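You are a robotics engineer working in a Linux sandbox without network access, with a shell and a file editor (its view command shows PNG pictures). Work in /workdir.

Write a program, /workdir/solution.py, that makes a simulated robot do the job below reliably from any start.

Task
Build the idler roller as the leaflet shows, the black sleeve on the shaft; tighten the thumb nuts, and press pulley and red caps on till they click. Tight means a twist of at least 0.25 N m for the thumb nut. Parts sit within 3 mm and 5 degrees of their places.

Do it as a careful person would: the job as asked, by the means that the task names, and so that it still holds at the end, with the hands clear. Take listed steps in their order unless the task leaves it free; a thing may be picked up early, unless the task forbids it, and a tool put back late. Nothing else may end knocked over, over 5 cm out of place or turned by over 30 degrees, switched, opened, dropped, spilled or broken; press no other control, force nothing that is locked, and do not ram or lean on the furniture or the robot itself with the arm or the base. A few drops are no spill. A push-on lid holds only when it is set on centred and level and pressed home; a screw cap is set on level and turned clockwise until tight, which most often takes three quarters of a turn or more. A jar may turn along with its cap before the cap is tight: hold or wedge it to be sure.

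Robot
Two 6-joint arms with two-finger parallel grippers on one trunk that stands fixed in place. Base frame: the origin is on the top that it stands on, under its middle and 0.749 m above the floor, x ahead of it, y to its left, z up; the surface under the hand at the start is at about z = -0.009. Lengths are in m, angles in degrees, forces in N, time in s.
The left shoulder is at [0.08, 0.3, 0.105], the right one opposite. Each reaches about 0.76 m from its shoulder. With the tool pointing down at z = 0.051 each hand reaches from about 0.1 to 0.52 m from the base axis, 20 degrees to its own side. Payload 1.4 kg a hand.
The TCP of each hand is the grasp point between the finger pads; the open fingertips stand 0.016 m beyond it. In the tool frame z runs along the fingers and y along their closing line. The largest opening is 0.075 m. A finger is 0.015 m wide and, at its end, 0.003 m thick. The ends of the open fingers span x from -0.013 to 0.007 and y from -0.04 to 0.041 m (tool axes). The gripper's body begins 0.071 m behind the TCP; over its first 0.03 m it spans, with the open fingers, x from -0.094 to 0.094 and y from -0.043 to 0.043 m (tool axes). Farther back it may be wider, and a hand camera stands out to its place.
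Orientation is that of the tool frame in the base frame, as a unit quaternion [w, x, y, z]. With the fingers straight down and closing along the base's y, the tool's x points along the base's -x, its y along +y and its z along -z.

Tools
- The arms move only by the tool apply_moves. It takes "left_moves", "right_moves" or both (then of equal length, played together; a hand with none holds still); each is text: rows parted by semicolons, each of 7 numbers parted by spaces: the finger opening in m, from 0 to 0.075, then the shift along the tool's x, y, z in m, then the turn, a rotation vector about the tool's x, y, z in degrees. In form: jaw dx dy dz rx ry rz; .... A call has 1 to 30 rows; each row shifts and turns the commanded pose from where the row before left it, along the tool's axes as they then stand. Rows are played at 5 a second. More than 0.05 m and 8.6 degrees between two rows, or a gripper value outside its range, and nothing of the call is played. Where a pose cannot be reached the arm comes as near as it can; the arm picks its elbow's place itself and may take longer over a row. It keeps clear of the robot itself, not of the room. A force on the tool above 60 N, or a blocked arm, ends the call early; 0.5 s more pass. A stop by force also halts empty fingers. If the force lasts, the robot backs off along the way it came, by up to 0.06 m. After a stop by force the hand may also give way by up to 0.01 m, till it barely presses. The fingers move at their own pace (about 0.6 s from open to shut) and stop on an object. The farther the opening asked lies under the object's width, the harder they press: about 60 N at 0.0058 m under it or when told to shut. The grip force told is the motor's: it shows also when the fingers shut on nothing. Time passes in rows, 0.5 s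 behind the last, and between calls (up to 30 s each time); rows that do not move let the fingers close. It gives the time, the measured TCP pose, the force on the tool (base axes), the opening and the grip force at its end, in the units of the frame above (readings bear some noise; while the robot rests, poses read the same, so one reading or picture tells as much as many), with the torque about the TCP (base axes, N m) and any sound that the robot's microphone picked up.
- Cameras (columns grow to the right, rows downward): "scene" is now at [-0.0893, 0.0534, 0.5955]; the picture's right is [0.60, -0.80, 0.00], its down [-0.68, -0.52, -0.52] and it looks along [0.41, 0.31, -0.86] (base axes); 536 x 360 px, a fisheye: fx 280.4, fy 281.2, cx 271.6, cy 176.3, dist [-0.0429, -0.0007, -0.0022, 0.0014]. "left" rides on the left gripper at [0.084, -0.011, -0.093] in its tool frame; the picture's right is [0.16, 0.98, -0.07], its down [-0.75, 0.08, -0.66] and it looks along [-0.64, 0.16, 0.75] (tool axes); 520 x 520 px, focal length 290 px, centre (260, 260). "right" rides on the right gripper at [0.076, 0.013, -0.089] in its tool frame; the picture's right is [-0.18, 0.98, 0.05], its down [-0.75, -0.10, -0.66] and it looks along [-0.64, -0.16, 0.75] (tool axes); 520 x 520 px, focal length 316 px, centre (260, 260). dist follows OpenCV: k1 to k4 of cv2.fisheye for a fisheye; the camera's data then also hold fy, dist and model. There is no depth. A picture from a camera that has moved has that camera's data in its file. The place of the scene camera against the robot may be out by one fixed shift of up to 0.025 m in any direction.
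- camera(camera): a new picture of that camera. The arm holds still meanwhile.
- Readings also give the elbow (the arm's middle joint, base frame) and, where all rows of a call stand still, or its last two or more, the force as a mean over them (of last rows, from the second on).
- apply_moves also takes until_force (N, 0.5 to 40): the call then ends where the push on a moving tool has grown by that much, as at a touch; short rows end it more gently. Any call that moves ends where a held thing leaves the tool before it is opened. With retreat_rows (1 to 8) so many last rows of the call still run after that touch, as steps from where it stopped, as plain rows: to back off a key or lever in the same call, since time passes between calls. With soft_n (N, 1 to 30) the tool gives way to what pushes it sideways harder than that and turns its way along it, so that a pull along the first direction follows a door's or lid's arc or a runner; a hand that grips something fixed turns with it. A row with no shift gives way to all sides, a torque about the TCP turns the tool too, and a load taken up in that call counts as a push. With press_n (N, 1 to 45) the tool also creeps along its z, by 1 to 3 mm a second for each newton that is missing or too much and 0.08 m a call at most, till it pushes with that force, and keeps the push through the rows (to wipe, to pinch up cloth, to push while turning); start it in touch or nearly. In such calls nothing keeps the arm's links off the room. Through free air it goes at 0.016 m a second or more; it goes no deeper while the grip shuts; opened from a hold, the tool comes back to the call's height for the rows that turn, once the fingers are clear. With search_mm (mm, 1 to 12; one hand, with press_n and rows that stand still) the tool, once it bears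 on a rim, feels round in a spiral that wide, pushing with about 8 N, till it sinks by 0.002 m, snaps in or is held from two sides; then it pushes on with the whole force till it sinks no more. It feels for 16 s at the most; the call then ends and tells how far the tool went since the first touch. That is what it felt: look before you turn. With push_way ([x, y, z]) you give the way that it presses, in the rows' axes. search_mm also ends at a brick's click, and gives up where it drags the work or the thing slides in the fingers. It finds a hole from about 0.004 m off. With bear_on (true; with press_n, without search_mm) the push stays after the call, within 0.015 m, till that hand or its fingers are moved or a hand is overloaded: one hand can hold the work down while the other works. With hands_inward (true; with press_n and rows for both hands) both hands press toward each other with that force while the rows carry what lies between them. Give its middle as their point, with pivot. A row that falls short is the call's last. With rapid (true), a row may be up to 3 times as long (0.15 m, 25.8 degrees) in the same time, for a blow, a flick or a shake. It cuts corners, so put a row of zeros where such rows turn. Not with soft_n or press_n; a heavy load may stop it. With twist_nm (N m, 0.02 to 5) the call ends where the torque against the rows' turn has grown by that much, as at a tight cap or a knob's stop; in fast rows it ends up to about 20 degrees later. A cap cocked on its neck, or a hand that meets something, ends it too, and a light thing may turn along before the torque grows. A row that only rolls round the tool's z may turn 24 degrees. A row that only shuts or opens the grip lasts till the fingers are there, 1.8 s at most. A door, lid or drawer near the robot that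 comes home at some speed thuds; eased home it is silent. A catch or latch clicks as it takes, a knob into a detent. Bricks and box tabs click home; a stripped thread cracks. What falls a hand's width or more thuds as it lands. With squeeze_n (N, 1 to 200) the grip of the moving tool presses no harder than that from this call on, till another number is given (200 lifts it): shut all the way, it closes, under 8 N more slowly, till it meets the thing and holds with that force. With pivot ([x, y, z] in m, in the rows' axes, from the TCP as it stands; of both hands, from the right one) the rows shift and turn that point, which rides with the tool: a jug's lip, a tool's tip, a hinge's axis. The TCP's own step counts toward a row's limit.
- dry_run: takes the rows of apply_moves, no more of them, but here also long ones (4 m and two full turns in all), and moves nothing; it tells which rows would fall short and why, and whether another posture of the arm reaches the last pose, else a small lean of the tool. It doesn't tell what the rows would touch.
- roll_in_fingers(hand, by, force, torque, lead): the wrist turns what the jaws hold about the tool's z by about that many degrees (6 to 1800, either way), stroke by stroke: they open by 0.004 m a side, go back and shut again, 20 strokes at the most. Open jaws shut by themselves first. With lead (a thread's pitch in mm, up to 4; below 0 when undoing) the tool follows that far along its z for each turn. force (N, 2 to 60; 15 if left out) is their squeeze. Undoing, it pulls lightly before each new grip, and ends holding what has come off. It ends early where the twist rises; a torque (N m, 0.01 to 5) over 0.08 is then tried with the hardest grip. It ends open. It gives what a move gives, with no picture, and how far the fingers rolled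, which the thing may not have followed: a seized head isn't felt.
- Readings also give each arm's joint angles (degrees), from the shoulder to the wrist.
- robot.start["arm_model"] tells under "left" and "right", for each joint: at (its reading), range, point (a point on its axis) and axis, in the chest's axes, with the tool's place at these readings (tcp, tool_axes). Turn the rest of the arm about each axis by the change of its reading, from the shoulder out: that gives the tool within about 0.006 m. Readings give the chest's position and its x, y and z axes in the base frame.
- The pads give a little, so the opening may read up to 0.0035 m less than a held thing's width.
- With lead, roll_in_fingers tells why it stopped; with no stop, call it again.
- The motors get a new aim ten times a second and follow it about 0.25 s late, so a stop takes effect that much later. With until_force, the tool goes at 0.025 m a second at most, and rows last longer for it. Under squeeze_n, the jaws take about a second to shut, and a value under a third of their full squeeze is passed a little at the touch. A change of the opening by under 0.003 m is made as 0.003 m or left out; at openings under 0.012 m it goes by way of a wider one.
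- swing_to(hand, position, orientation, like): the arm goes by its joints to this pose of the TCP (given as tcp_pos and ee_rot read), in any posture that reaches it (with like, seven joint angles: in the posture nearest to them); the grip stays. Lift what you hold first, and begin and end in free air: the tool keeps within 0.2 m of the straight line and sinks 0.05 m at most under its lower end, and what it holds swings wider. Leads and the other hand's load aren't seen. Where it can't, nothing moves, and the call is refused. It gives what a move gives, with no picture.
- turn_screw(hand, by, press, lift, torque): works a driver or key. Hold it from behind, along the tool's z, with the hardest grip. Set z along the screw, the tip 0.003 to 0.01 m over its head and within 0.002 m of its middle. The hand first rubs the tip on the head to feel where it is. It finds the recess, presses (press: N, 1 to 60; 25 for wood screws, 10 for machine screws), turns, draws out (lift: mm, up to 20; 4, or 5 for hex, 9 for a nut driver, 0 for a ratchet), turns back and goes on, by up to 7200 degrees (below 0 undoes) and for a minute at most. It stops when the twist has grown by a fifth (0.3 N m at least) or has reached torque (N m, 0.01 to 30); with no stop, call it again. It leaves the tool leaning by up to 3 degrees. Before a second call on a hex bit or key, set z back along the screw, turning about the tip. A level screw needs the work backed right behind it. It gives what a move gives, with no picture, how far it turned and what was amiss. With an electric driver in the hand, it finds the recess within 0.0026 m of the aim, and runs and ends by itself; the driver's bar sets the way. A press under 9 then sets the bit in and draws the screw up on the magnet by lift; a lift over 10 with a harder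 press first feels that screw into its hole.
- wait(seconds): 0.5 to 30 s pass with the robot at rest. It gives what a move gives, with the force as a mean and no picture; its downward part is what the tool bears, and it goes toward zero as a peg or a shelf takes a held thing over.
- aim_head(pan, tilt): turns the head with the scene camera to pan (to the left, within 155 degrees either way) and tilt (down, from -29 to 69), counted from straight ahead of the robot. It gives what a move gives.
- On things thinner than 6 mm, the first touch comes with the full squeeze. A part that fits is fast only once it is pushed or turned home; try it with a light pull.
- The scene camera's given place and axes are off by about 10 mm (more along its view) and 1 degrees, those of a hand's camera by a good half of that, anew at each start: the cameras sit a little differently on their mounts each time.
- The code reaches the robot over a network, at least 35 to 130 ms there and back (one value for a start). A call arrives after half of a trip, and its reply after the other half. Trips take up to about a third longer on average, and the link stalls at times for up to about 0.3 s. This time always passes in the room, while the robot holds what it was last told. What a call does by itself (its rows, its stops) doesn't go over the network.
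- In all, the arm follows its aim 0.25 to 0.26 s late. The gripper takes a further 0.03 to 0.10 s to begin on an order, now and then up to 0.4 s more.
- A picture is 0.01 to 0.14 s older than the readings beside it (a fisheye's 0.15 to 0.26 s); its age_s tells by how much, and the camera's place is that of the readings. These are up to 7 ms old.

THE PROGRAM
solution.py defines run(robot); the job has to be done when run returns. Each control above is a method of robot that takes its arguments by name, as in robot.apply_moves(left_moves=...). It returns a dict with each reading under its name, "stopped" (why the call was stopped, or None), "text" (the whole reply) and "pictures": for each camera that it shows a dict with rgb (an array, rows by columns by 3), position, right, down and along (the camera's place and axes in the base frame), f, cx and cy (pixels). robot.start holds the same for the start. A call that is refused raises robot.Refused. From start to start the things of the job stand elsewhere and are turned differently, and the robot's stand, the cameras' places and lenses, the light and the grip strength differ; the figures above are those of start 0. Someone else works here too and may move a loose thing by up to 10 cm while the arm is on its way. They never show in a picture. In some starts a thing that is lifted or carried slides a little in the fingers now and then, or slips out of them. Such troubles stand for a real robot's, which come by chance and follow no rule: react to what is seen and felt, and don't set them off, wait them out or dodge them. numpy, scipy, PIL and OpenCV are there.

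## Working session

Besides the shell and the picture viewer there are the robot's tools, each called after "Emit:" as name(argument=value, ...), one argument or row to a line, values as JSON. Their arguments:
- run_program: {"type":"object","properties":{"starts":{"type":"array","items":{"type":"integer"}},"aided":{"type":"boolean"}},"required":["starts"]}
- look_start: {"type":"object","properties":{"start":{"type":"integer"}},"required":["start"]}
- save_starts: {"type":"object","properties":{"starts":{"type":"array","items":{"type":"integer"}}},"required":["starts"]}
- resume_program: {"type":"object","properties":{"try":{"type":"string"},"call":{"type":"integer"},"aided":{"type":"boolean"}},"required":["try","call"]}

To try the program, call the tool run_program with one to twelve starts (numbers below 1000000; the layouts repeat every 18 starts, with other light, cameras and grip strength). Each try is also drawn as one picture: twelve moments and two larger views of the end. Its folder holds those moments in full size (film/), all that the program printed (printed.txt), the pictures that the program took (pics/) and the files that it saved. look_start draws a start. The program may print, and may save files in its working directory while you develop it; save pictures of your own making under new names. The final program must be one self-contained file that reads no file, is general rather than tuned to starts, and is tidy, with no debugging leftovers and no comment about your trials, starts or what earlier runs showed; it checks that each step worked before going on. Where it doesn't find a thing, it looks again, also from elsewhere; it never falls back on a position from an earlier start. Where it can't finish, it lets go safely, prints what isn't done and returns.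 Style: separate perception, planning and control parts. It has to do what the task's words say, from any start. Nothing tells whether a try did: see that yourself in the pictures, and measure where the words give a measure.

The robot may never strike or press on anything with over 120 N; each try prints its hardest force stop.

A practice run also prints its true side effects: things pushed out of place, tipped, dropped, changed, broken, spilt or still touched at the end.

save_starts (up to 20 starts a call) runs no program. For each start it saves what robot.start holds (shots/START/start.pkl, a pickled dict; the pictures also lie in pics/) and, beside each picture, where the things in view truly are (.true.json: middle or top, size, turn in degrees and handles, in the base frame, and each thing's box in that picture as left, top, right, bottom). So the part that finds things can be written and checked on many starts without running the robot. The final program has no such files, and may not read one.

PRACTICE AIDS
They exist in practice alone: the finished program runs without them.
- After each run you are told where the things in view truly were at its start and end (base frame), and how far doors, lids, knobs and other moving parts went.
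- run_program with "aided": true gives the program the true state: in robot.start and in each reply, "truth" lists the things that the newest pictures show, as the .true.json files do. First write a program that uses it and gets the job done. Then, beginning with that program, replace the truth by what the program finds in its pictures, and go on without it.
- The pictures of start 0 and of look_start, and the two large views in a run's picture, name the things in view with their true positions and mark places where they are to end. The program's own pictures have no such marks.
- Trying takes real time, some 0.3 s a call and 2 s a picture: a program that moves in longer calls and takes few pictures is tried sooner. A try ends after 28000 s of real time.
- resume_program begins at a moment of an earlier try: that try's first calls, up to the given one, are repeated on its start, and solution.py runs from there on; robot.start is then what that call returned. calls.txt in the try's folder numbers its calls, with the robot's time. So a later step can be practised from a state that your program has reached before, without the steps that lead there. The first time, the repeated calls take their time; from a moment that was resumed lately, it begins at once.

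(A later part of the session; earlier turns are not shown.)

```bash
cd /workdir && cat src/g_*.py src/h_*.py src/i_*.py
```

```text
# ======================================================================================
# Control
# ======================================================================================

READING_SIGNS = {"left": (-1, 1, 1, 1, 1, 1), "right": (1, 1, 1, 1, -1, -1)}
BACKLASH = np.array([0.2, 0.04, 0.01, 0.05, 0.14, 0.15])
SCATTER = np.array([0.13, 0.19, 0.22, 0.19, 0.13, 0.19])   # of where a joint comes to rest


class Arm:
    """One arm, steered joint by joint: each aim leads its joint by what friction holds it back."""

    def __init__(self, robot, side, belief):
        self.robot, self.side, self.belief = robot, side, belief
        self.held = {}                  # thing -> its fit in the tool frame
        self.slack = np.zeros(6)        # where each joint stands in its backlash, from -1 to 1
        self.friction = np.array([0.38, 0.25, 0.95, 0.75, 0.8, 0.8])
        self.motors = self.motor_angles(robot.start)
        self.read(robot.start)
        self.opening = self.width
        self.lose_aim()

    @property
    def joints(self):
        return self.motors - BACKLASH * self.slack

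    @property
    def tool(self):
        return self.belief.tool(self.side, self.joints)

    def trail(self, joints):
        return self.friction + weight_torques(self.side, joints) * [0, 0.11, 0, 0, 0, 0]

    def motor_angles(self, reply):
        """The joint readings, made finer with the tool's reading."""
        angles = np.array(reply[f"{self.side}_joint angles"])[[0, 1, 3, 4, 5, 6]]
        angles = (angles - [0, 0, 90, 90, 90, 0]) * READING_SIGNS[self.side]
        told = pose(np.array(reply[f"{self.side}_tcp_pos"]) * 1000,
                    Rotation.from_quat(np.roll(reply[f"{self.side}_ee_rot"], -1)).as_matrix())
        slopes = jacobian(self.side, angles, told[:3, 3])
        weighted = slopes.T @ np.linalg.inv(spread(0.1, 0.06))
        return angles + np.linalg.solve(weighted @ slopes + np.eye(6) / 0.03**2,
                                        weighted @ difference(told, forward(self.side, angles)))

    def read(self, reply, path=()):
        """Takes in the readings after a move along about this path."""
        motors = self.motor_angles(reply)
        steps = np.diff([self.joints, *(path if len(path) > 1 else [self.joints])], axis=0)
        shares = (abs(steps) + 1e-6) / (abs(steps) + 1e-6).sum(0)
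        steps = steps + (motors - self.motors - steps.sum(0)) * shares
        for step in steps:
            self.slack = np.clip(self.slack + step / BACKLASH, -1, 1)
        self.belief.arm_moved(self.side, abs(steps).sum(0))
        self.motors = motors
        self.width = reply[f"{self.side}_gripper_width"] * 1000
        self.force = np.array(reply[f"{self.side}_force"])
        self.moment = np.array(reply[f"{self.side}_moment"])
        return reply

    def lose_aim(self):
        """After a call that moved the aim by itself, it is only known to be near the arm."""
        self.aim, self.aim_known = self.motors, False

    def renew_aim(self):
        """In free air: sets the aim to a known pose."""
        if not self.aim_known:
            aim = np.clip(self.aim, JOINT_LOW + 2, JOINT_HIGH - 2)
            tool = forward(self.side, aim)
            turn_of_tool = np.roll(Rotation.from_matrix(tool[:3, :3]).as_quat(), 1)
            self.read(self.robot.swing_to(hand=self.side, position=(tool[:3, 3] / 1000).tolist(),
                                          orientation=turn_of_tool.tolist()))
            self.aim, self.aim_known = aim, True

    def rows_to(self, aim):
        aim = np.clip(aim, JOINT_LOW, JOINT_HIGH)
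        step = inv(forward(self.side, self.aim)) @ forward(self.side, aim)
        if norm(step[:3, 3]) > 48 or norm(rotvec(step)) > 8.4 or abs(aim - self.aim).max() > 15:
            return self.rows_to((self.aim + aim) / 2) + self.rows_to(aim)
        self.aim = aim
        return [" ".join(f"{value:.6f}" for value in (self.opening / 1000, *step[:3, 3] / 1000, *rotvec(step)))]

    def aims_along(self, path):
        at, lead, aims = self.joints, self.aim - self.joints, []
        for joints in path:
            moving = abs(joints - at) > 0.08
            lead = np.where(moving, np.sign(joints - at) * (self.trail(joints) + BACKLASH), lead)
            at = np.where(moving, joints, at)
            aims.append(at + lead)
        return aims

    def play(self, aims, path=(), rest=2, **options):
        """Plays the aims, then rests for some rows. Returns the last reply."""
        rows = [row for aim in [*aims, *[aims[-1]] * rest] for row in self.rows_to(aim)]
        for first in range(0, len(rows), 30):
            reply = self.robot.apply_moves(**{f"{self.side}_moves": ";".join(rows[first:first + 30])}, **options)
            if cut_short(reply):
                self.read(reply)
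                self.lose_aim()
                raise Trouble(f"the {self.side} arm was stopped: {reply['stopped'] or 'out of reach'}")
        return self.read(reply, path)

    def follow(self, path, rest=2):
        return self.play(self.aims_along(path), path, rest)

    def glide(self, tool, step=10.0, rest=2):
        """Moves the hand on a straight line."""
        return self.follow([self.belief.joints(self.side, each) for each in line(self.tool, tool, step)], rest)

    def set_jaws(self, opening, **options):
        rows = 2 + int(abs(opening - self.width) / 25)
        self.opening = float(np.clip(opening, 0, WIDE_OPEN))
        return self.play([self.aim], rest=rows, **options)

    def misfit(self, goal, tolerances, carried):
        """The error of a pose that the hand carries, and the joints' effect on it, in tolerances."""
        frame = self.tool @ carried
        weights = np.kron(np.eye(2), goal[:3, :3].T) / np.array(tolerances)[:, None]
        true_joints = self.joints + self.belief.joint_errors(self.side, self.joints)
        return weights @ difference(goal, frame), weights @ jacobian(self.side, true_joints, frame[:3, 3])

    def settle(self, goal, tolerances, carried=np.eye(4), tries=8):
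        """Nudges as few joints as will do, till the carried pose is at the goal (tolerances in its axes)."""
        for _ in range(tries):
            error, slopes = self.misfit(goal, tolerances, carried)
            if norm(error) < 1:
                return True
            self.nudge(best_nudge(error, slopes))
        return norm(self.misfit(goal, tolerances, carried)[0]) < 1

    def nudge(self, step):
        way, before = np.sign(step), self.motors
        trail, ahead = self.trail(self.joints), way * (self.aim - self.motors)
        lead = np.maximum(trail, (trail + 2 * ahead) / 3)
        reply = self.play([np.where(way == 0, self.aim, self.joints + step + way * (lead + BACKLASH))])
        went = way * (self.motors - before) > 0.05
        trailing = np.clip(way * (self.aim - self.motors) - trail, -0.4, 0.4)
        self.friction = self.friction + 0.12 * went * trailing
        return reply


def cut_short(reply):
    return bool(reply["stopped"]) or "out of reach" in reply["text"]


def best_nudge(error, slopes):
    """The joint steps that leave the least error to be expected, as each moved joint adds its scatter."""
    options = []
    for chosen in list(itertools.product((0, 1), repeat=6))[1:]:
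        used = slopes * chosen
        step = np.linalg.solve(used.T @ used + 0.02 * np.eye(6), used.T @ error)
        left = error - used @ step
        options.append((left @ left + 0.02 * step @ step + 0.4 * np.sum((used * SCATTER)**2), step))
    useful = [option for option in options if norm(error - slopes @ option[1]) < max(0.8, 0.5 * norm(error))]
    return min(useful or options, key=lambda option: option[0])[1]


# ======================================================================================
# The job: getting to know the bench
# ======================================================================================

BLUE_TRAY, GREY_TRAY = (SHELL, SHAFT, SLEEVE, PULLEY), (CAP, NUT, RED_CAP)
CRADLES = {SHAFT: 4.0, SLEEVE: 7.2}     # how far above its tray's floor a part lies


class Bench:
    """The two arms with their cameras, and what they have found."""

    def __init__(self, robot):
        self.robot, self.belief = robot, Belief()
        self.arms = {side: Arm(robot, side, self.belief) for side in SIDES}
        self.eyes, self.planner = Eyes(robot, self.belief), Planner(self.belief, self.arms)
        self.bed = Thing(BED, np.eye(4), built=True)
        self.leaflet, self.trays = None, []

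    def other(self, arm):
        return next(each for each in self.arms.values() if each is not arm)

    def park(self, arm):
        goal = self.planner.parking(arm.side)
        if abs(goal - arm.joints).max() > 5:
            arm.renew_aim()
            arm.follow(self.planner.route(arm, goal), rest=0)

    def travel(self, arm, tool, opening=None, alone=True):
        if alone:
            self.park(self.other(arm))
        arm.renew_aim()
        arm.opening = arm.opening if opening is None else opening
        arm.follow(self.planner.route(arm, self.belief.joints(arm.side, tool)))

    def look(self, arm, *things):
        """Takes a picture; returns which of the things, held or not, are seen in it."""
        picture = self.eyes.picture(arm)
        return [thing for thing in things
                if (self.eyes.follow_held if thing in arm.held else self.eyes.follow)(picture, arm, thing)]

    def prepare(self):
        for arm in self.arms.values():
            self.calibrate_camera(arm)
            arm.follow(joint_path([arm.joints, np.r_[arm.joints[0], PARKED[1:]]]), rest=0)
        self.find_bed()
        for arm in sorted(self.arms.values(), key=lambda arm: norm(arm_base(arm.side) - self.bed.middle)):
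            self.calibrate_arm(arm)
        for kinds, way in ((GREY_TRAY, 1), (BLUE_TRAY, -1)):
            self.survey(kinds, apply(self.bed.pose, X * 300 * way))
            self.measure_tray(kinds)

    def calibrate_camera(self, arm):
        arm.renew_aim()
        shots = []
        for opening in (WIDE_OPEN, 15, 45):
            arm.set_jaws(opening)
            shots.append((self.eyes.finger_picture(arm), round(arm.width, 1)))
        self.eyes.mounts[arm.side], self.eyes.whites[arm.side], support = fit_mount(arm.side, shots)
        return support

    def find_bed(self):
        """Finds the bed, and the leaflet that stands behind it, with the head camera."""
        def beds_in(picture):
            return detect(picture, BED, self.belief.table, BED.rests, lambda point: norm(point[:2]) < 620, height_doubt=0.3)

        for pan in (0, 35, -35, 15, -15):
            self.robot.aim_head(pan=pan, tilt=55)
            beds = beds_in(head_picture(self.eyes.shot("scene")))
            if beds:
                break
        else:
            raise Trouble("the bed is not to be seen")
        frame = beds[0].pose
        frame = pose((*frame[:2, 3], self.belief.table), rot(Z * (bearing(frame[:, 0]) % 180 - 180)))
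        self.belief.put(self.bed, frame, spread((25, 25, 40), 3))
        self.belief.lay(self.bed, frame, 0.05, spread(0, 0.02))
        self.robot.aim_head(pan=float(bearing(apply(frame, Y * 250))), tilt=45)
        _, leaflet = find_leaflet(head_picture(self.eyes.shot("scene")), frame)
        self.leaflet = inv(frame) @ leaflet
        self.furnish()

    def furnish(self):
        half, depth, height = LEAFLET_SIZE
        card = Shape([Prism([(-depth, 0), (depth, 0), (0, height)], -half, half, ALONG_X, spacing=50)])
        wall = Shape([Box(-1500, 1500, 0, 200, -100, 1000)])
        frame = self.bed.pose @ self.leaflet
        self.planner.furniture = [(card, frame, 5), (wall, frame @ pose(Y * depth), 0)]
        self.planner.furniture += [(tray_shape(*size), self.bed.pose @ place, 0) for place, size in self.trays]

    def calibrate_arm(self, arm):
        """Looks at the bed from several sides, which shows how the arm's readings are off."""
        seen = 0
        for distance, yaw, pitch in ((300, 0, 30), (250, 50, 15), (200, 0, 5), (250, -50, 15), (230, 0, 40)):
            tool = self.planner.view(arm.side, self.eyes.mounts[arm.side], self.bed.middle, distance, yaw, pitch)
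            if tool is None:
                continue
            self.travel(arm, tool)
            picture = self.eyes.picture(arm)
            if seen:
                seen += bool(self.eyes.follow(picture, arm, self.bed))
                continue
            for fit in detect(picture, BED, self.belief.table, BED.rests,
                              lambda point: norm(point - self.bed.middle) < 160, height_doubt=20)[:1]:
                seen += bool(self.eyes.follow(picture, arm, self.bed, BED.nearest(fit.pose, self.bed.pose)))
        if not seen:
            raise Trouble(f"the {arm.side} camera does not find the bed")
        self.furnish()

    def survey(self, kinds, around):
        """Looks over the bench, outward from a point, till all parts of these kinds are found."""
        spots = np.array([(x, y, self.belief.table) for x in range(40, 760, 25) for y in range(-800, 801, 25)])
        spots = spots[norm(spots - around) < 380]
        for shape, frame, _ in self.planner.furniture:
            spots = spots[shape.distance(apply(inv(frame), spots + Z * 5)) > 10]
        unseen = np.ones(len(spots))
        for attempt in range(14):
            found = [thing.middle for kind in kinds for thing in self.belief.all(kind)]
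            missing = [kind for kind in kinds if len(self.belief.all(kind)) < kind.count]
            if not missing:
                return
            chance = unseen * np.exp(-norm(spots - np.mean([around, *found], 0))**2 / (2 * 100**2))
            near = cdist(spots, spots) < 85
            index = np.argmax(near @ chance)
            unseen[near[index]] *= 0.6
            picture = self.inspect(spots[index], missing, 230, (0, 30, -30)[attempt % 3])
            if picture:
                unseen[picture.frames(spots, 40) & picture.shows(spots) & (norm(spots - picture.eye) < 280)] *= 0.3

    def inspect(self, point, kinds, distance, yaw):
        """Takes stock round a point with the arm that is better placed for it, if either can."""
        for arm in sorted(self.arms.values(), key=lambda arm: norm(arm_base(arm.side) - point)):
            tool = self.planner.view(arm.side, self.eyes.mounts[arm.side], point, distance, yaw)
            if tool is not None:
                self.travel(arm, tool, WIDE_OPEN)
                picture = self.eyes.picture(arm)
                self.take_stock(picture, arm, kinds)
                return picture
        return None

    def measure_tray(self, kinds):
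        parts = np.array([thing.middle for kind in kinds for thing in self.belief.all(kind)])
        if not len(parts):
            raise Trouble("no parts are to be seen")
        pictures = [self.inspect(parts.mean(0), (), 300, yaw) for yaw in (35, -35)]
        frame, size = find_tray([picture for picture in pictures if picture], parts, self.belief.table)
        self.trays.append((inv(self.bed.pose) @ frame, size))
        self.furnish()

    def take_stock(self, picture, arm, kinds):
        """Corrects the known things in the picture, and adds new ones of these kinds."""
        for thing in self.belief.things:
            if picture.frames(thing.middle) and norm(thing.middle - picture.eye) < 380:
                self.eyes.follow(picture, arm, thing)
        for kind in kinds:
            floor = self.belief.table + TRAY_FLOOR + CRADLES.get(kind, 0)
            blockers = [(shape, frame) for shape, frame, _ in self.planner.furniture[:1]]
            for fit in detect(picture, kind, floor, kind.rests[:kind.usual], lambda point: norm(point - picture.eye) < 380, blockers):
                on_blue = picture.colour("blue")[surroundings(picture, kind.shape, fit.pose)].mean() > 0.7
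                if (len(self.belief.all(kind)) < kind.count and (on_blue or kind not in CRADLES)
                        and not any(overlap(kind, fit.pose, other.kind, other.pose, 8) for other in self.belief.things)):
                    thing = Thing(kind, fit.pose)
                    self.belief.put(thing, fit.pose)
                    self.lay(thing, floor)
                    self.eyes.follow(picture, arm, thing, fit.pose)

    def lay(self, thing, floor):
        """Tells the belief that the thing lies in one of its rests, about at this height."""
        kind, axis = thing.kind, thing.pose[:3, 2]
        doubt = spread(0, 0.3)
        if kind is not CAP and abs(axis[2]) < 0.7:
            resting = turned(thing.pose, swing(axis, unit(axis * [1, 1, 0])))
            doubt = spread(0, (0.3, 0.3, 60), resting)
        else:
            resting = turned(thing.pose, swing(axis, Z * np.sign(axis[2])))
        resting = shifted(resting, Z * (floor - apply(resting, kind.shape.points)[:, 2].min()))
        self.belief.lay(thing, resting, 0.6, doubt)


# ======================================================================================
# The job: taking things and putting them down
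# ======================================================================================

class Hands(Bench):
    """Takes things and brings them to a pose, watching with the hand camera all the way."""

    def see(self, arm, *things):
        for _ in range(2):
            seen = self.look(arm, *things)
            if len(seen) == len(things):
                return
        raise Trouble(f"the {next(thing for thing in things if thing not in seen).kind.name} is not where it was")

    def take(self, arm, thing, grasp, width, squeeze=200):
        """Grips the thing with the tool at this pose in the thing's frame."""
        self.travel(arm, shifted(thing.pose @ grasp, Z * 45), min(WIDE_OPEN, width + 30))
        self.belief.shake([thing], spread((2, 2, 0.1), (0.1, 0.1, 3)))
        self.see(arm, thing)
        above = apply(thing.pose, thing.kind.shape.points)[:, 2].max() - apply(thing.pose @ grasp, Z * TIP)[2]
        arm.opening = width + GAP_TO_TAKE
        arm.glide(shifted(thing.pose @ grasp, Z * (above + 5)))
        self.see(arm, thing)
        arm.settle(shifted(thing.pose @ grasp, Z * (above + 5)), (3, 2, 4, 3, 3, 3))
        arm.glide(thing.pose @ grasp)
        self.see(arm, thing)
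        if not arm.settle(thing.pose @ grasp, (1.5, 1.5, 1.3, 2, 2, 2), tries=5) and gap(arm.tool, thing.pose @ grasp)[0] > 3.5:
            raise Trouble(f"the fingers do not get round the {thing.kind.name}")
        arm.set_jaws(0, squeeze_n=squeeze)
        if not -4.5 < arm.width - width < 2:
            raise Trouble(f"the fingers missed the {thing.kind.name}")
        off = (inv(arm.tool) @ thing.pose @ grasp)[:3, 3] * [1, 0, 1]
        arm.held[thing] = Fit(pose(off) @ inv(grasp), spread((1, 0.4, 0.8), (1.5, 2, 1.5)))

    def lift(self, arm, height=25):
        arm.glide(shifted(arm.tool, Z * height))

    def bring(self, arm, thing, goal, way_in):
        """Travels till the held thing is a way in from its goal; returns the goal as the hand can best have it."""
        _, frame = self.planner.reach(arm.side, thing, goal, inv(arm.held[thing].pose), arm.width + GAP_TO_LEAVE, way_in)
        if frame is None:
            raise Trouble(f"the {thing.kind.name} sits badly in the fingers")
        self.travel(arm, shifted(frame, way_in) @ inv(arm.held[thing].pose))
        return frame

    def align(self, arm, thing, other, place, tolerances, at=np.eye(4), rounds=6):
        """Brings the held thing to a place in the other thing's frame, as closely as the camera confirms.

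        The tolerances hold at a pose in the held thing's frame.
        """
        for _ in range(rounds):
            self.see(arm, other, thing)
            goal, carried = other.pose @ place @ at, arm.held[thing].pose @ at
            if norm(arm.misfit(goal, tolerances, carried)[0]) < 1.2:
                return True
            arm.settle(goal, tolerances, carried, tries=6)
        return False

    def release(self, arm, gap_wanted=GAP_TO_LEAVE):
        tool = arm.tool
        for thing, grip in arm.held.items():
            self.belief.put(thing, tool @ grip.pose)
            self.belief.constrain({**self.belief.hand_slopes(arm.side, arm.joints, thing.pose), thing: np.eye(6)},
                                  np.zeros(6), spread(1.5, 4))
        arm.held = {}
        arm.set_jaws(arm.width + gap_wanted + 2)
```

```bash
cd /workdir && cat dev/harness.py dev/x0.py dev/x4a.py dev/x4.py; cat build.py dev/lg.sh dev/ed.py; ls runs; ls runs/028_start8
```

```text
# ---- development harness ----
import pickle,time,traceback,base64,zlib,os
np.set_printoptions(precision=2,suppress=True,linewidth=200)
NAMES={'bearing shell':SHELL,'idler shaft':SHAFT,'roller sleeve':SLEEVE,'belt pulley':PULLEY,'bearing cap':CAP,'thumb nut':NUT,'nipple cap':RED_CAP,'bearing bed':BED}
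class DV: calls=0;clock=0;truth=[];pics=[];f=None;n=0;bench=None;t0=time.process_time();last=None
def log(*a):
    if DV.f is None: DV.f=open('log.txt','w')
    print('%4d %6.1f'%(DV.calls,DV.clock),*[round(float(x),2) if isinstance(x,(float,np.floating)) else x for x in a],file=DV.f,flush=True)
class Proxy:
    def __init__(s,r): s.r=r;s.start=r.start;s.Refused=r.Refused
    def __getattr__(s,n):
        def f(**k):
            DV.calls+=1
            try: r=getattr(s.r,n)(**k)
            except s.Refused as e: log('REFUSED',n,str(e)[:300]);raise
            DV.clock=r.get('clock',DV.clock)
            if n=='camera': DV.truth=r.get('truth') or [];DV.n+=1
            else: DV.last=r
            x=[l for l in r['text'].split('\n') if l.strip() and 'joints allow' not in l and not l.startswith(('left_','right_','clock','chest','head pan'))] if n!='camera' else []
            if x or r.get('stopped'): log('  >>',n,{a:b for a,b in k.items() if 'moves' not in a and a not in('position','orientation')},' | '.join(x)[:600])
            return r
        return f
def truth_of(thing):
    c=[t for t in DV.truth if NAMES.get(t['name']) is thing.kind]
    if c:
        t=min(c,key=lambda t:norm(np.array(t['centre'])*1000-thing.middle))
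        if norm(np.array(t['centre'])*1000-thing.middle)<60: return t
def wrap(cls,name,after=None,before=None):
    f=getattr(cls,name)
    def g(*a,**k):
        if before: before(*a,**k)
        r=f(*a,**k)
        if after: after(r,*a,**k)
        return r
    setattr(cls,name,g)
def rec(picture):
    if not hasattr(picture,'rec'):
        picture.rec=dict(n=DV.n,call=DV.calls,focal=picture.focal,centre=picture.centre+.5,white=picture.white,fits=[],truth=DV.truth,jpg=cv2.imencode('.jpg',picture.rgb,[1,96,cv2.IMWRITE_JPEG_SAMPLING_FACTOR,cv2.IMWRITE_JPEG_SAMPLING_FACTOR_444])[1].tobytes() if picture.size[0]!=520 else None);DV.pics.append(picture.rec)
    return picture.rec
def _pic(p,s,arm): rec(p).update(side=arm.side,camera=p.camera,tool=arm.tool,width=arm.width,joints=arm.joints,scale=s.belief.scale,table=s.belief.table,things=[(t.kind.name,t.pose) for t in s.belief.things])
wrap(Eyes,'picture',_pic)
_refine=refine
def refine(*a,**k):
    DV.fit=_refine(*a,**k);return DV.fit
def _match(r,s,picture,thing,doubt,start=None):
    f=r or DV.fit;d=difference(f.pose,thing.pose)
    rec(picture)['fits'].append(dict(kind=thing.kind.name,prior=inv(picture.camera)@thing.pose,pose=inv(picture.camera)@f.pose,camera=picture.camera,doubt=doubt,ok=bool(r),support=f.support))
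    log('    p%d'%DV.n,thing.kind.name,'ok' if r else 'NOT SEEN','s%.2f v%.2f'%(f.support,f.shown),d.round(1),'m%.0f'%(d@np.linalg.solve(doubt,d)))
wrap(Eyes,'match',_match)
def _settle(r,s,goal,tol,carried=np.eye(4),**k): log('   settle',r,DV.calls-DV.c0,(s.misfit(goal,tol,carried)[0]*tol).round(1))
wrap(Arm,'settle',_settle,lambda *a,**k:setattr(DV,'c0',DV.calls))
wrap(Bench,'calibrate_camera',lambda r,s,arm:log('mount',arm.side,r,s.eyes.mounts[arm.side][:3,3],s.eyes.whites[arm.side]))
def state(b):
    B=b.belief;log('scale',B.scale*100,'table',B.table)
    for s in SIDES: log(s,B.values[s,'offsets'],difference(B.values[s,'base'],pose(arm_base(s))),difference(B.values[s,'hand'],np.eye(4)))
    for t in B.things: log('  ',t.kind.name,t.middle.round(1),t.pose[:3,2],t.pose[2,1],t.built,t.sightings)
class _P(pickle.Pickler):
    def persistent_id(s,o):
        if isinstance(o,Proxy): return 'robot'
        if isinstance(o,Kind): return 'k'+o.name
        if isinstance(o,type) and globals().get(o.__name__) is o and o.__name__!='Rotation': return 'c'+o.__name__
        if isinstance(o,Outline): return 'none'
class _U(pickle.Unpickler):
    def persistent_load(s,i): return DV.robot if i=='robot' else None if i=='none' else globals()[i[1:]] if i[0]=='c' else [k for k in NAMES.values() if k.name==i[1:]][0]
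def checkpoint(b,name):
    f=b.planner.furniture;b.planner.furniture=[];_P(open('ck%04d.pkl'%DV.calls,'wb')).dump(b);b.planner.furniture=f;log('== CHECKPOINT',name,'cpu',time.process_time()-DV.t0)
def restore(robot):
    import io
    b=_U(io.BytesIO(zlib.decompress(base64.b64decode(CK)))).load();b.belief.resize();b.furnish();DV.calls=CK_CALL;return b
def run(robot):
    DV.robot=robot=Proxy(robot);b=None
    try:
        b=DV.bench=restore(robot) if 'CK' in globals() else TOP(robot)
        main(b)
    except Exception: log(traceback.format_exc()[-1800:]);print(traceback.format_exc()[-120:])
    if b: state(b)
    log('END cpu',time.process_time()-DV.t0);pickle.dump(DV.pics,open('pics.pkl','wb'))
TOP=globals().get('Job',Bench)
def _n0(s,step): DV.nj=s.joints;DV.na=s.aim-s.motors
def verbose(): wrap(Arm,'nudge',lambda r,s,step:log('      nudge',step.round(2),'got',(s.joints-DV.nj).round(2),'lead',DV.na.round(1),(s.aim-s.motors).round(1),s.force),_n0)
def seat(x,s,up): return pose(np.array([x*PEDESTAL_X,0,AXIS_Z])*s,np.array([-Y,-Z,X] if up else [Y,Z,X]).T)
def fetch(b,side,thing,goal,squeeze=200):
    arm=b.arms[side];c,i,fr=b.planner.carry(side,thing,thing.pose,goal);log('plan',thing.kind.name,c,i)
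    b.take(arm,thing,inv(thing.pose)@fr@thing.kind.grasps[i],thing.kind.widths[i],squeeze);log('width',arm.width,thing.kind.widths[i])
    b.lift(arm);b.see(arm,thing);log('grip',difference(arm.held[thing].pose,inv(thing.kind.grasps[i])),arm.force);return arm
def tr(b,thing):
    t=truth_of(thing);u=truth_of(b.bed)
    log('TRUTH',thing.kind.name,t and ((rot(Z*-u['yaw'])@(np.array(t['centre'])-[*u['centre'][:2],u['foot_top_z'][0]])*1000).round(1) if u else t['centre'],t['yaw'],t['tilt']),'bed',u and (u['centre'],u['yaw']),'belief',apply(inv(b.bed.pose),thing.middle))
def put(b,arm,thing,place,up,tol):
    place=inv(b.bed.pose)@b.bring(arm,thing,b.bed.pose@place,Z*(up+15));b.see(arm,b.bed,thing)
    arm.glide(b.bed.pose@shifted(place,Z*(up+2))@inv(arm.held[thing].pose))
    log('align',b.align(arm,thing,b.bed,shifted(place,Z*up),tol));tr(b,thing);return place
TOP=Hands
def dip(arm,mm):
    J=jacobian(arm.side,arm.joints,arm.tool[:3,3]);arm.nudge(np.eye(6)[1]*-mm/J[2,1])
def rel(b,arm,thing,place): log('   rel',difference(inv(b.bed.pose)@arm.tool@arm.held[thing].pose,place).round(1),'F',arm.force,arm.moment,'w',arm.width,'trail',(arm.aim-arm.motors).round(1))
def fetch2(b,side,thing,goal,squeeze=200):
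    for i in range(3):
        try: return fetch(b,side,thing,goal,squeeze)
        except Trouble as e:
            arm=b.arms[side];log('TROUBLE',e,arm.width);p=thing.pose;arm.held={};arm.set_jaws(60);b.lift(arm,20);b.belief.shake([thing],spread((8,8,.1),(.1,.1,5)));b.look(arm,thing)
def push(arm,F,point,rows=4,base=None,**k):
    J=jacobian(arm.side,arm.joints+arm.belief.joint_errors(arm.side,arm.joints),point)
    tau=np.degrees(J[:3]).T@F/1000;aim=(arm.motors if base is None else base)+tau/STIFFNESS
    return arm.play([arm.aim+(aim-arm.aim)*(i+1)/rows for i in range(rows)],**k)
TOP=Hands
def axis(x,s): return pose((x*s,0,(AXIS_Z-.3)*s))@ALONG_X
def main(b):
    B=b.belief;s=B.scale;shaft,sleeve,pulley=(B.all(k)[0] for k in (SHAFT,SLEEVE,PULLEY));L,R=b.arms['left'],b.arms['right']
    b.bed.pose=shifted(b.bed.pose,Z*-1.27);B.values['table']-=1.27;b.furnish()
    B.tie(shaft,b.bed,b.bed.pose@axis(-1,s),spread((.1,.1,1),.05,b.bed.pose@axis(0,s)))
    SLEEVE.holds=grasps((0,0,0),Y,X,24.0,(6,),TILTS,aside=1);SLEEVE.resize(s)
    best=(np.inf,)
    for i,g in enumerate(SLEEVE.grasps):
        fr=b.bed.pose@axis(0,s)@turn(X*180)@np.array(SPINS)
        c,k=b.planner.choose('right',fr@g,30,[sleeve,shaft],Z*25);c2,f2=b.planner.reach('right',sleeve,sleeve.pose,g,35)
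        c+=(TILTS[i]/10)**2
        if c+c2<best[0]: best=(c+c2,g,inv(b.bed.pose)@fr[k],f2)
    _,g,place,f2=best;b.place=place
    sleeve.pose=f2;b.take(R,sleeve,g,24*s);b.lift(R,50);b.see(R,sleeve)
    b.travel(R,b.bed.pose@shifted(place,X*110+Z*45)@inv(R.held[sleeve].pose));b.look(R,b.bed,shaft,sleeve)
    R.glide(b.bed.pose@shifted(place,X*140+Z*25)@inv(R.held[sleeve].pose));R.glide(b.bed.pose@shifted(place,X*135+Z*2)@inv(R.held[sleeve].pose));b.look(R,b.bed,shaft,sleeve)
    way=b.bed.pose[:3,0];T=inv(shaft.pose)@b.planner.pushing('left',apply(shaft.pose,Z*(-83*s-4)),way,0,[])
    b.travel(L,shifted(shaft.pose@T,-way*15+Z*10),0,alone=False);b.look(L,b.bed,shaft)
    L.glide(shaft.pose@T);b.look(L,b.bed,shaft);L.settle(shifted(shaft.pose@T,way*3),(1.5,1.5,1.5,3,3,3));b.look(L,b.bed,shaft);tr(b,shaft)
    b.look(R,b.bed,shaft,sleeve);tip=apply(inv(b.bed.pose)@shaft.pose,Z*83*s)[0];log('tip',tip);b.tip=tip
    log(b.align(R,sleeve,b.bed,shifted(place,X*(tip+40*s+4)),(.5,.5,1.5,1.2,1.2,4),pose(Z*40*s)));tr(b,sleeve);checkpoint(b,'aligned')
    for d in (-2,-8,-13):
        R.glide(b.bed.pose@shifted(place,X*(tip+40*s+d))@inv(R.held[sleeve].pose),2);rel(b,R,sleeve,shifted(place,X*(tip+40*s)))
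    b.look(R,b.bed,sleeve);tr(b,sleeve);tr(b,shaft);checkpoint(b,'in')
TOP=Hands
def axis(x,s): return pose((x*s,0,(AXIS_Z-.3)*s))@ALONG_X
def main(b):
    B=b.belief;s=B.scale;shaft,sleeve,pulley=(B.all(k)[0] for k in (SHAFT,SLEEVE,PULLEY));L,R=b.arms['left'],b.arms['right']
    place,tip=b.place,b.tip;at=pose(Z*40*s);g=R.held[sleeve].pose
    def shells():
        for t in B.all(SHELL):
            if t.built: t2=truth_of(t);log('shell',t2 and (t2['centre'],t2['tilt']))
    ft=pose(apply(L.tool,[1,0,TIP]),b.bed.pose[:3,:3]);c=inv(L.tool)@ft;way=b.bed.pose[:3,0]
    def left(d,tol=(1,2,2,4,4,4)): L.settle(shifted(ft,way*d),tol,c,tries=3);log('L',d,(apply(L.tool,[1,0,TIP])-ft[:3,3])@b.bed.pose[:3,:3],L.force)
    left(-11)
    R.settle(b.bed.pose@shifted(place,X*(tip+40*s+3)+Z*5)@at,(1,1,1,3,3,10),g@at,tries=4)
    R.settle(b.bed.pose@shifted(place,X*(tip+40*s-9)+Z*5)@at,(1,1,1,3,3,10),g@at,tries=4)
    R.settle(b.bed.pose@shifted(place,X*(tip+40*s-6)+Z*5)@at,(1,1,1,3,3,10),g@at,tries=4)
    verbose();log(b.align(R,sleeve,b.bed,shifted(place,X*(tip+40*s-6)),(.6,.6,1.5,2,2,8),at));tr(b,sleeve);tr(b,shaft);shells();checkpoint(b,'aligned');b.ft=ft,c
    for d in (-3,5): left(d);R.read(DV.last);rel(b,R,sleeve,shifted(place,X*(tip+40*s-6)))
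    b.look(R,b.bed,sleeve);tr(b,sleeve);tr(b,shaft);shells();checkpoint(b,'in')
import sys,glob,base64,zlib,re
# usage: build.py [dev suffix files | checkpoint.pkl | code ...]
s=''.join(open(f).read() for f in sorted(glob.glob('/workdir/src/?_*.py')))
for f in sys.argv[1:]:
    if f.endswith('.pkl'): s+='\nCK=%r\nCK_CALL=%d\n'%(base64.b64encode(zlib.compress(open(f,'rb').read())),int(re.findall(r'ck(\d+)',f)[0]))
    else: s+='\n\n'+(open(f).read() if f.endswith('.py') else f+'\n')
s=s.rstrip('\n')+'\n'
compile(s,'solution.py','exec');open('/workdir/solution.py','w').write(s);print(len(s.split('\n')),'lines',len(s),'bytes')
# lg.sh run from [to]
awk -v a=$2 -v b=${3:-99999} '$1+0>=a && $1+0<=b' /workdir/runs/$1/log.txt | grep -v "True [0-9]*$\|False [0-9]*$\| left \[\| right \[" | sed 's/  */ /g; s/\[ /[/g; s/\. / /g; s/ \]/]/g; s/^ *\([0-9]*\) [0-9.]* /\1 /; s/ p[0-9]* / /; s/ ok / /' | cut -c1-${W:-400}
import glob
def ed(letter,*pairs):
    p=glob.glob(f'/workdir/src/{letter}_*.py')[0] if len(letter)==1 else letter;s=open(p).read()
    for a,b in zip(pairs[::2],pairs[1::2]):
        assert s.count(a)==1,(s.count(a),a)
        s=s.replace(a,b)
    open(p,'w').write(s)
def redef(letter,text):
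    """replace the def (function or method) with the same name and indent"""
    import re
    p=glob.glob(f'/workdir/src/{letter}_*.py')[0];s=open(p).read();text=text.strip('\n')
    ind,name=re.match(r'( *)def (\w+)',text).groups()
    m=list(re.finditer(rf'^{ind}def {name}\(.*\n(?:(?:{ind} .*)?\n)*',s,re.M));assert len(m)==1,(name,len(m));m=m[0]
    tail=len(m.group())-len(m.group().rstrip('\n'))
    open(p,'w').write(s[:m.start()]+text+'\n'*tail+s[m.end():])
002_start0
003_start5
005_start8
006_start13
006_start3
006_start4
006_start8
007_start13
007_start3
007_start8
008_start3
008_start8
009_start13
009_start3
009_start8
010_start13
010_start8
011_start13
011_start8
012_start13
013_start13
014_start13
015_start13
016_start13
017_start13
018_start13
019_start13
020_start8
021_start8
022_start8
023_start8
024_start8
025_start8
026_start8
027_start8
028_start8
calls.txt
ck0267.pkl
ck0271.pkl
film
film.png
log.txt
pics
pics.pkl
printed.txt
solution.py
```

```bash
cd /workdir && cat dev/x2.py dev/x3.py; grep -n "^def \|^class \|    def " src/d_vision.py src/b_solids.py
```

```text
TOP=Hands
def main(b):
    s=.957;arm=b.arms['right'];thing=b.belief.all(NUT)[0];g=NUT.grasps[5]
    def tool(spin,z): return b.bed.pose@pose((PEDESTAL_X*s,-STUD_Y*s,z),rot(Z*spin))@g
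    here=inv(b.bed.pose)@arm.tool@inv(g);s0=bearing(here[:,0]);z=here[2,3]
    sp=s0+np.arange(-240,241,8.);ok=np.isfinite(b.planner.strain('right',np.array([tool(x,z) for x in sp])));lo=hi=30
    while ok[lo-1]: lo-=1
    while ok[hi+1]: hi+=1
    log('range',sp[lo]-s0,sp[hi]-s0);at=30
    for k in range(10):
        for part in np.array_split(np.arange(at,lo-1,-1),2):
            path=[b.belief.joints('right',tool(sp[i],z-2)) for i in part]
            try: arm.play(arm.aims_along(path),path,0,twist_nm=.4)
            except Trouble as e: pass
            log('  turned',difference(arm.tool,tool(sp[part[-1]],z)).round(1),arm.force,arm.moment,arm.width)
            if not arm.aim_known: break
        stop=not arm.aim_known
        if stop: checkpoint(b,'stopped');log(DV.last['text'])
        arm.held={};arm.set_jaws(38);arm.renew_aim()
        s1=sp[part[-1]];now=s1+(bearing((inv(b.bed.pose)@arm.tool@inv(g))[:,0])-s1+180)%360-180
        arm.follow([b.belief.joints('right',tool(x,z+2)) for x in np.arange(now,sp[hi]+1,7)]);at=hi
        b.belief.tie(thing,b.bed,b.bed.pose@pose((PEDESTAL_X*s,-STUD_Y*s,z)),spread((.2,.2,3),.3));b.look(arm,b.bed,thing);z=(inv(b.bed.pose)@thing.pose)[2,3];tr(b,thing)
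        arm.settle(tool(sp[hi],z),(1.2,1.5,1.5,2,2,10));arm.set_jaws(0)
        checkpoint(b,'stroke')
        if stop: break
    checkpoint(b,'end')
TOP=Hands
def main(b):
    arm=b.arms['right'];arm.held={};arm.set_jaws(38);b.lift(arm,40);b.belief.all(NUT)[0].built=True
    b.belief.constrain({'scale':[[1]]},np.array([.957-b.belief.scale]),[[1e-10]]);s=b.belief.scale
    thing=b.belief.all(RED_CAP)[0];place=pose(np.array([PEDESTAL_X,0,AXIS_Z+NIPPLE_TOP])*s)
    fetch2(b,'right',thing,b.bed.pose@place)
    place=put(b,arm,thing,place,3,(.5,.5,1.2,2,2,30));checkpoint(b,'above');b.place=place
    for i in range(3): dip(arm,3);rel(b,arm,thing,place)
    b.look(arm,b.bed,thing);tr(b,thing);checkpoint(b,'touch')
    for F in (4,8,12,16,20,25,30,36,42):
        r=push(arm,-Z*F,thing.middle);log(F);rel(b,arm,thing,place)
        if 'click' in r['text']: log(r.keys(),r.get('sound'));break
    b.look(arm,b.bed,thing);tr(b,thing)
    push(arm,Z*0,thing.middle);rel(b,arm,thing,place);b.look(arm,b.bed,thing);tr(b,thing)
    b.release(arm);b.lift(arm,25);b.look(arm,b.bed,thing);tr(b,thing)
src/d_vision.py:16:def camera_frame(data):
src/d_vision.py:21:class Picture:
src/d_vision.py:24:    def __init__(self, rgb, focal, centre, camera, white=(1, 1, 1), blockers=()):
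src/d_vision.py:33:    def eye(self):
src/d_vision.py:36:    def project(self, points):
src/d_vision.py:40:    def on_level(self, pixels, height):
src/d_vision.py:46:    def frames(self, points, margin=4):
src/d_vision.py:50:    def shows(self, points, blockers=()):
src/d_vision.py:57:    def sample(self, image, points):
src/d_vision.py:61:    def colour(self, name):
src/d_vision.py:69:    def directions(self, shrink):
src/d_vision.py:79:    def agreement(self, pixels, normals, shrink):
src/d_vision.py:85:    def edges_across(self, pixels, normals, reach):
src/d_vision.py:99:    def contour(self, shape, frame, blockers=()):
src/d_vision.py:105:    def trace(self, shape, index, frame):
src/d_vision.py:112:    def sensitivity(self, points, normals):
src/d_vision.py:119:def shrunk(image, shrink):
src/d_vision.py:123:def doubled(normals):
src/d_vision.py:128:def spread(shift, tilt, axes=np.eye(3)):
src/d_vision.py:135:def difference(a, b):
src/d_vision.py:139:def moved(frame, change):
src/d_vision.py:143:def lever(frame, about):
src/d_vision.py:151:class Fit:
src/d_vision.py:158:def match_edges(offsets, strengths, width):
src/d_vision.py:166:def refine(picture, shape, start, prior, covariance, blockers=(), widths=(3, 2, 1.3, 0.9, 0.7)):
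src/d_vision.py:194:def slide(picture, kind, frame, reach, shrink, index=None):
src/d_vision.py:204:    def windows(layer, pixels):
src/d_vision.py:219:def track(picture, kind, prior, covariance, reach, blockers=()):
src/d_vision.py:236:def surroundings(picture, shape, frame, distance=4.0):
src/d_vision.py:249:def looks_like(picture, kind, frame, blockers=()):
src/d_vision.py:256:def stands_out(picture, kind, frame):
src/d_vision.py:273:def detect(picture, kind, floor, rests, where=lambda point: True, blockers=(), height_doubt=5):
src/d_vision.py:277:    def shrink_at(point):
src/d_vision.py:280:    def best_of(rest, yaws, point, shrink, cells):
src/d_vision.py:287:    def worth_trying(pixel, point, shrink):
src/d_vision.py:336:def overlap(kind, frame, other, other_frame, slack=3.0):
src/d_vision.py:342:def find_tray(pictures, parts, table):
src/d_vision.py:346:    def best_rim(yaw):
src/d_vision.py:369:def fit_mount(side, shots):
src/d_vision.py:377:    def fitted(start, widths):
src/d_vision.py:401:def head_picture(data):
src/d_vision.py:421:def find_leaflet(picture, bed):
src/b_solids.py:8:def arc(centre, radius, start, end, count=16):
src/b_solids.py:13:def rectangle(a0, a1, b0, b1):
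src/b_solids.py:17:def polygon_sides(polygon):
src/b_solids.py:26:class Outline:
src/b_solids.py:31:    def __init__(self, polygon):
src/b_solids.py:41:    def __call__(self, a, b):
src/b_solids.py:48:class Solid:
src/b_solids.py:51:    def __init__(self, edges, frame, spacing):
src/b_solids.py:64:class Prism(Solid):
src/b_solids.py:65:    def __init__(self, polygon, z0, z1, frame=np.eye(4), spacing=2.0):
src/b_solids.py:73:    def distance(self, points):
src/b_solids.py:78:class Box(Solid):
src/b_solids.py:81:    def __init__(self, *bounds):
src/b_solids.py:84:    def distance(self, points):
src/b_solids.py:89:class Lathe(Solid):
src/b_solids.py:92:    def __init__(self, profile, frame=np.eye(4), half=False, facets=40, spacing=1.5):
src/b_solids.py:93:        def at(p, t):
src/b_solids.py:111:    def distance(self, points):
src/b_solids.py:117:class Mouth(Solid):
src/b_solids.py:120:    def __init__(self, radius, frame):
src/b_solids.py:124:    def distance(self, points):
src/b_solids.py:128:class Finger(Solid):
src/b_solids.py:131:    def __init__(self, rails):
src/b_solids.py:132:        def normal(a, k):
src/b_solids.py:144:    def distance(self, points):
src/b_solids.py:153:class Shape:
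src/b_solids.py:156:    def __init__(self, solids, scale=1.0):
src/b_solids.py:168:    def distance(self, points):
src/b_solids.py:171:    def hides(self, eye, points, depth=0.25):
src/b_solids.py:188:    def contour(self, eye):
src/b_solids.py:196:    def _coarse_contour(self, direction):
src/b_solids.py:201:    def coarse_contour(self, eye):
```

View /workdir/runs/028_start8/film.png

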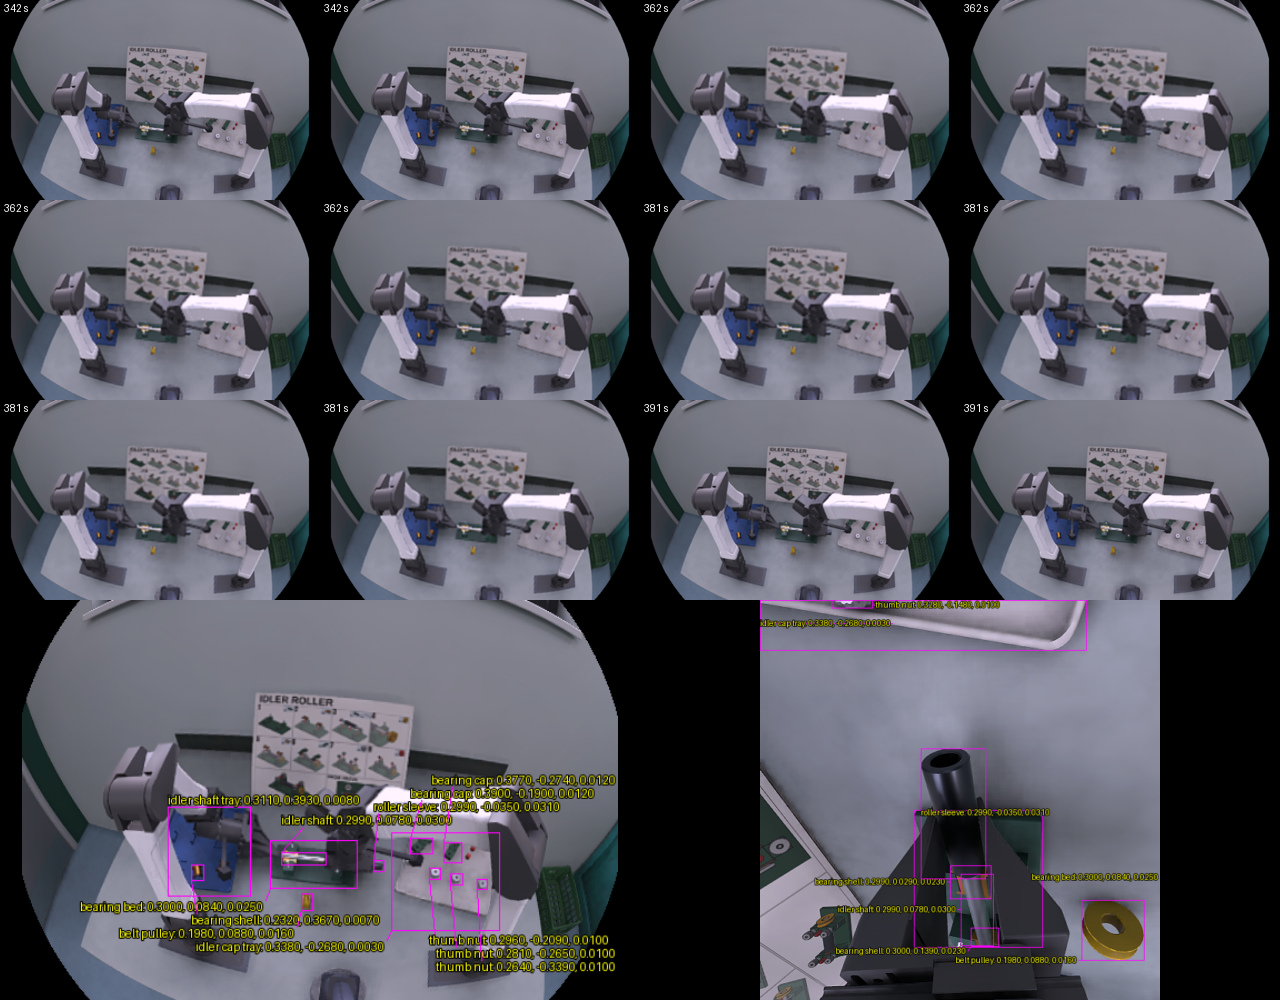

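```bash
cd /workdir && ls v | head -50; ls runs/028_start8/pics | tail -8; cat dev/show.py; cat runs/028_start8/printed.txt | tail -5
```

```text
a.png
b.png
sheet0.png
sheet1.png
295_right.json
295_right.png
303_right.json
303_right.png
308_right.json
308_right.png
312_right.json
312_right.png
# show.py run cols size spec...   spec = call[:kindprefix[:pad]] ; no kind -> whole picture ; kind '-' raw zoom on the fingertips
exec(open('/workdir/dev/lib.py').read());use('abcd',globals())
KN={k.name:k for k in (BED,*PARTS)}
def getpic(run,call,R=None):
    run=glob.glob(f'/workdir/runs/{run}')[0];R=R or pickle.load(open(run+'/pics.pkl','rb'));R=[r for r in R if 'side' in r]
    i=min(range(len(R)),key=lambda i:abs(R[i]['call']-call));r=R[i]
    fs=[f for f in sorted(glob.glob(run+'/pics/*.png'),key=lambda f:int(f.split('/')[-1].split('_')[0])) if 'scene' not in f]
    rgb=cv2.imdecode(np.frombuffer(r['jpg'],np.uint8),1) if r.get('jpg') else cv2.imread(fs[len(fs)-len(R)+i])[:,:,::-1].copy()
    for k in KN.values(): k.resize(r['scale'])
    return Picture(rgb,r['focal'],r['centre'],r['camera'],r['white'],[(hand_shape(r['side'],round(r['width'])),r['tool'])]),r
if __name__=='__main__':
    ims=[];run=sys.argv[1]
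    for spec in sys.argv[4:]:
        if '_' in spec: run=spec;continue
        s=spec.split(':');P,r=getpic(run,int(s[0]));F=r['fits'];size=int(sys.argv[3])
        if len(s)>1 and s[1]=='-':
            u=P.project(apply(r['tool'],[0,0,TIP])).astype(int);h=int(s[2]) if len(s)>2 else 90;k=size/2/h
            im=cv2.warpAffine(P.rgb,np.array([[-k,0,size/2+u[0]*k],[0,-k,size/2+u[1]*k]]),(size,size),flags=cv2.INTER_CUBIC);im=(255*(im/255.)**.7).astype(np.uint8);cv2.putText(im,str(r['call']),(3,13),0,.45,(255,255,0));ims.append(im);continue
        if len(s)>1: F=sorted(F,key=lambda f:s[1] not in f['kind'])
        items=[(KN[f['kind']].shape,P.camera@f['pose']) for f in F]
        items=[(a,b,[x for x in items if x[1] is not b]) for a,b in items]
        ims.append(overlay(P,items,size,'%d '%r['call']+' '.join('%.2f'%f['support'] for f in F[:4]),full=len(s)==1,pad=float(s[2]) if len(s)>2 else 1.6))
    grid(ims,int(sys.argv[2]))
```

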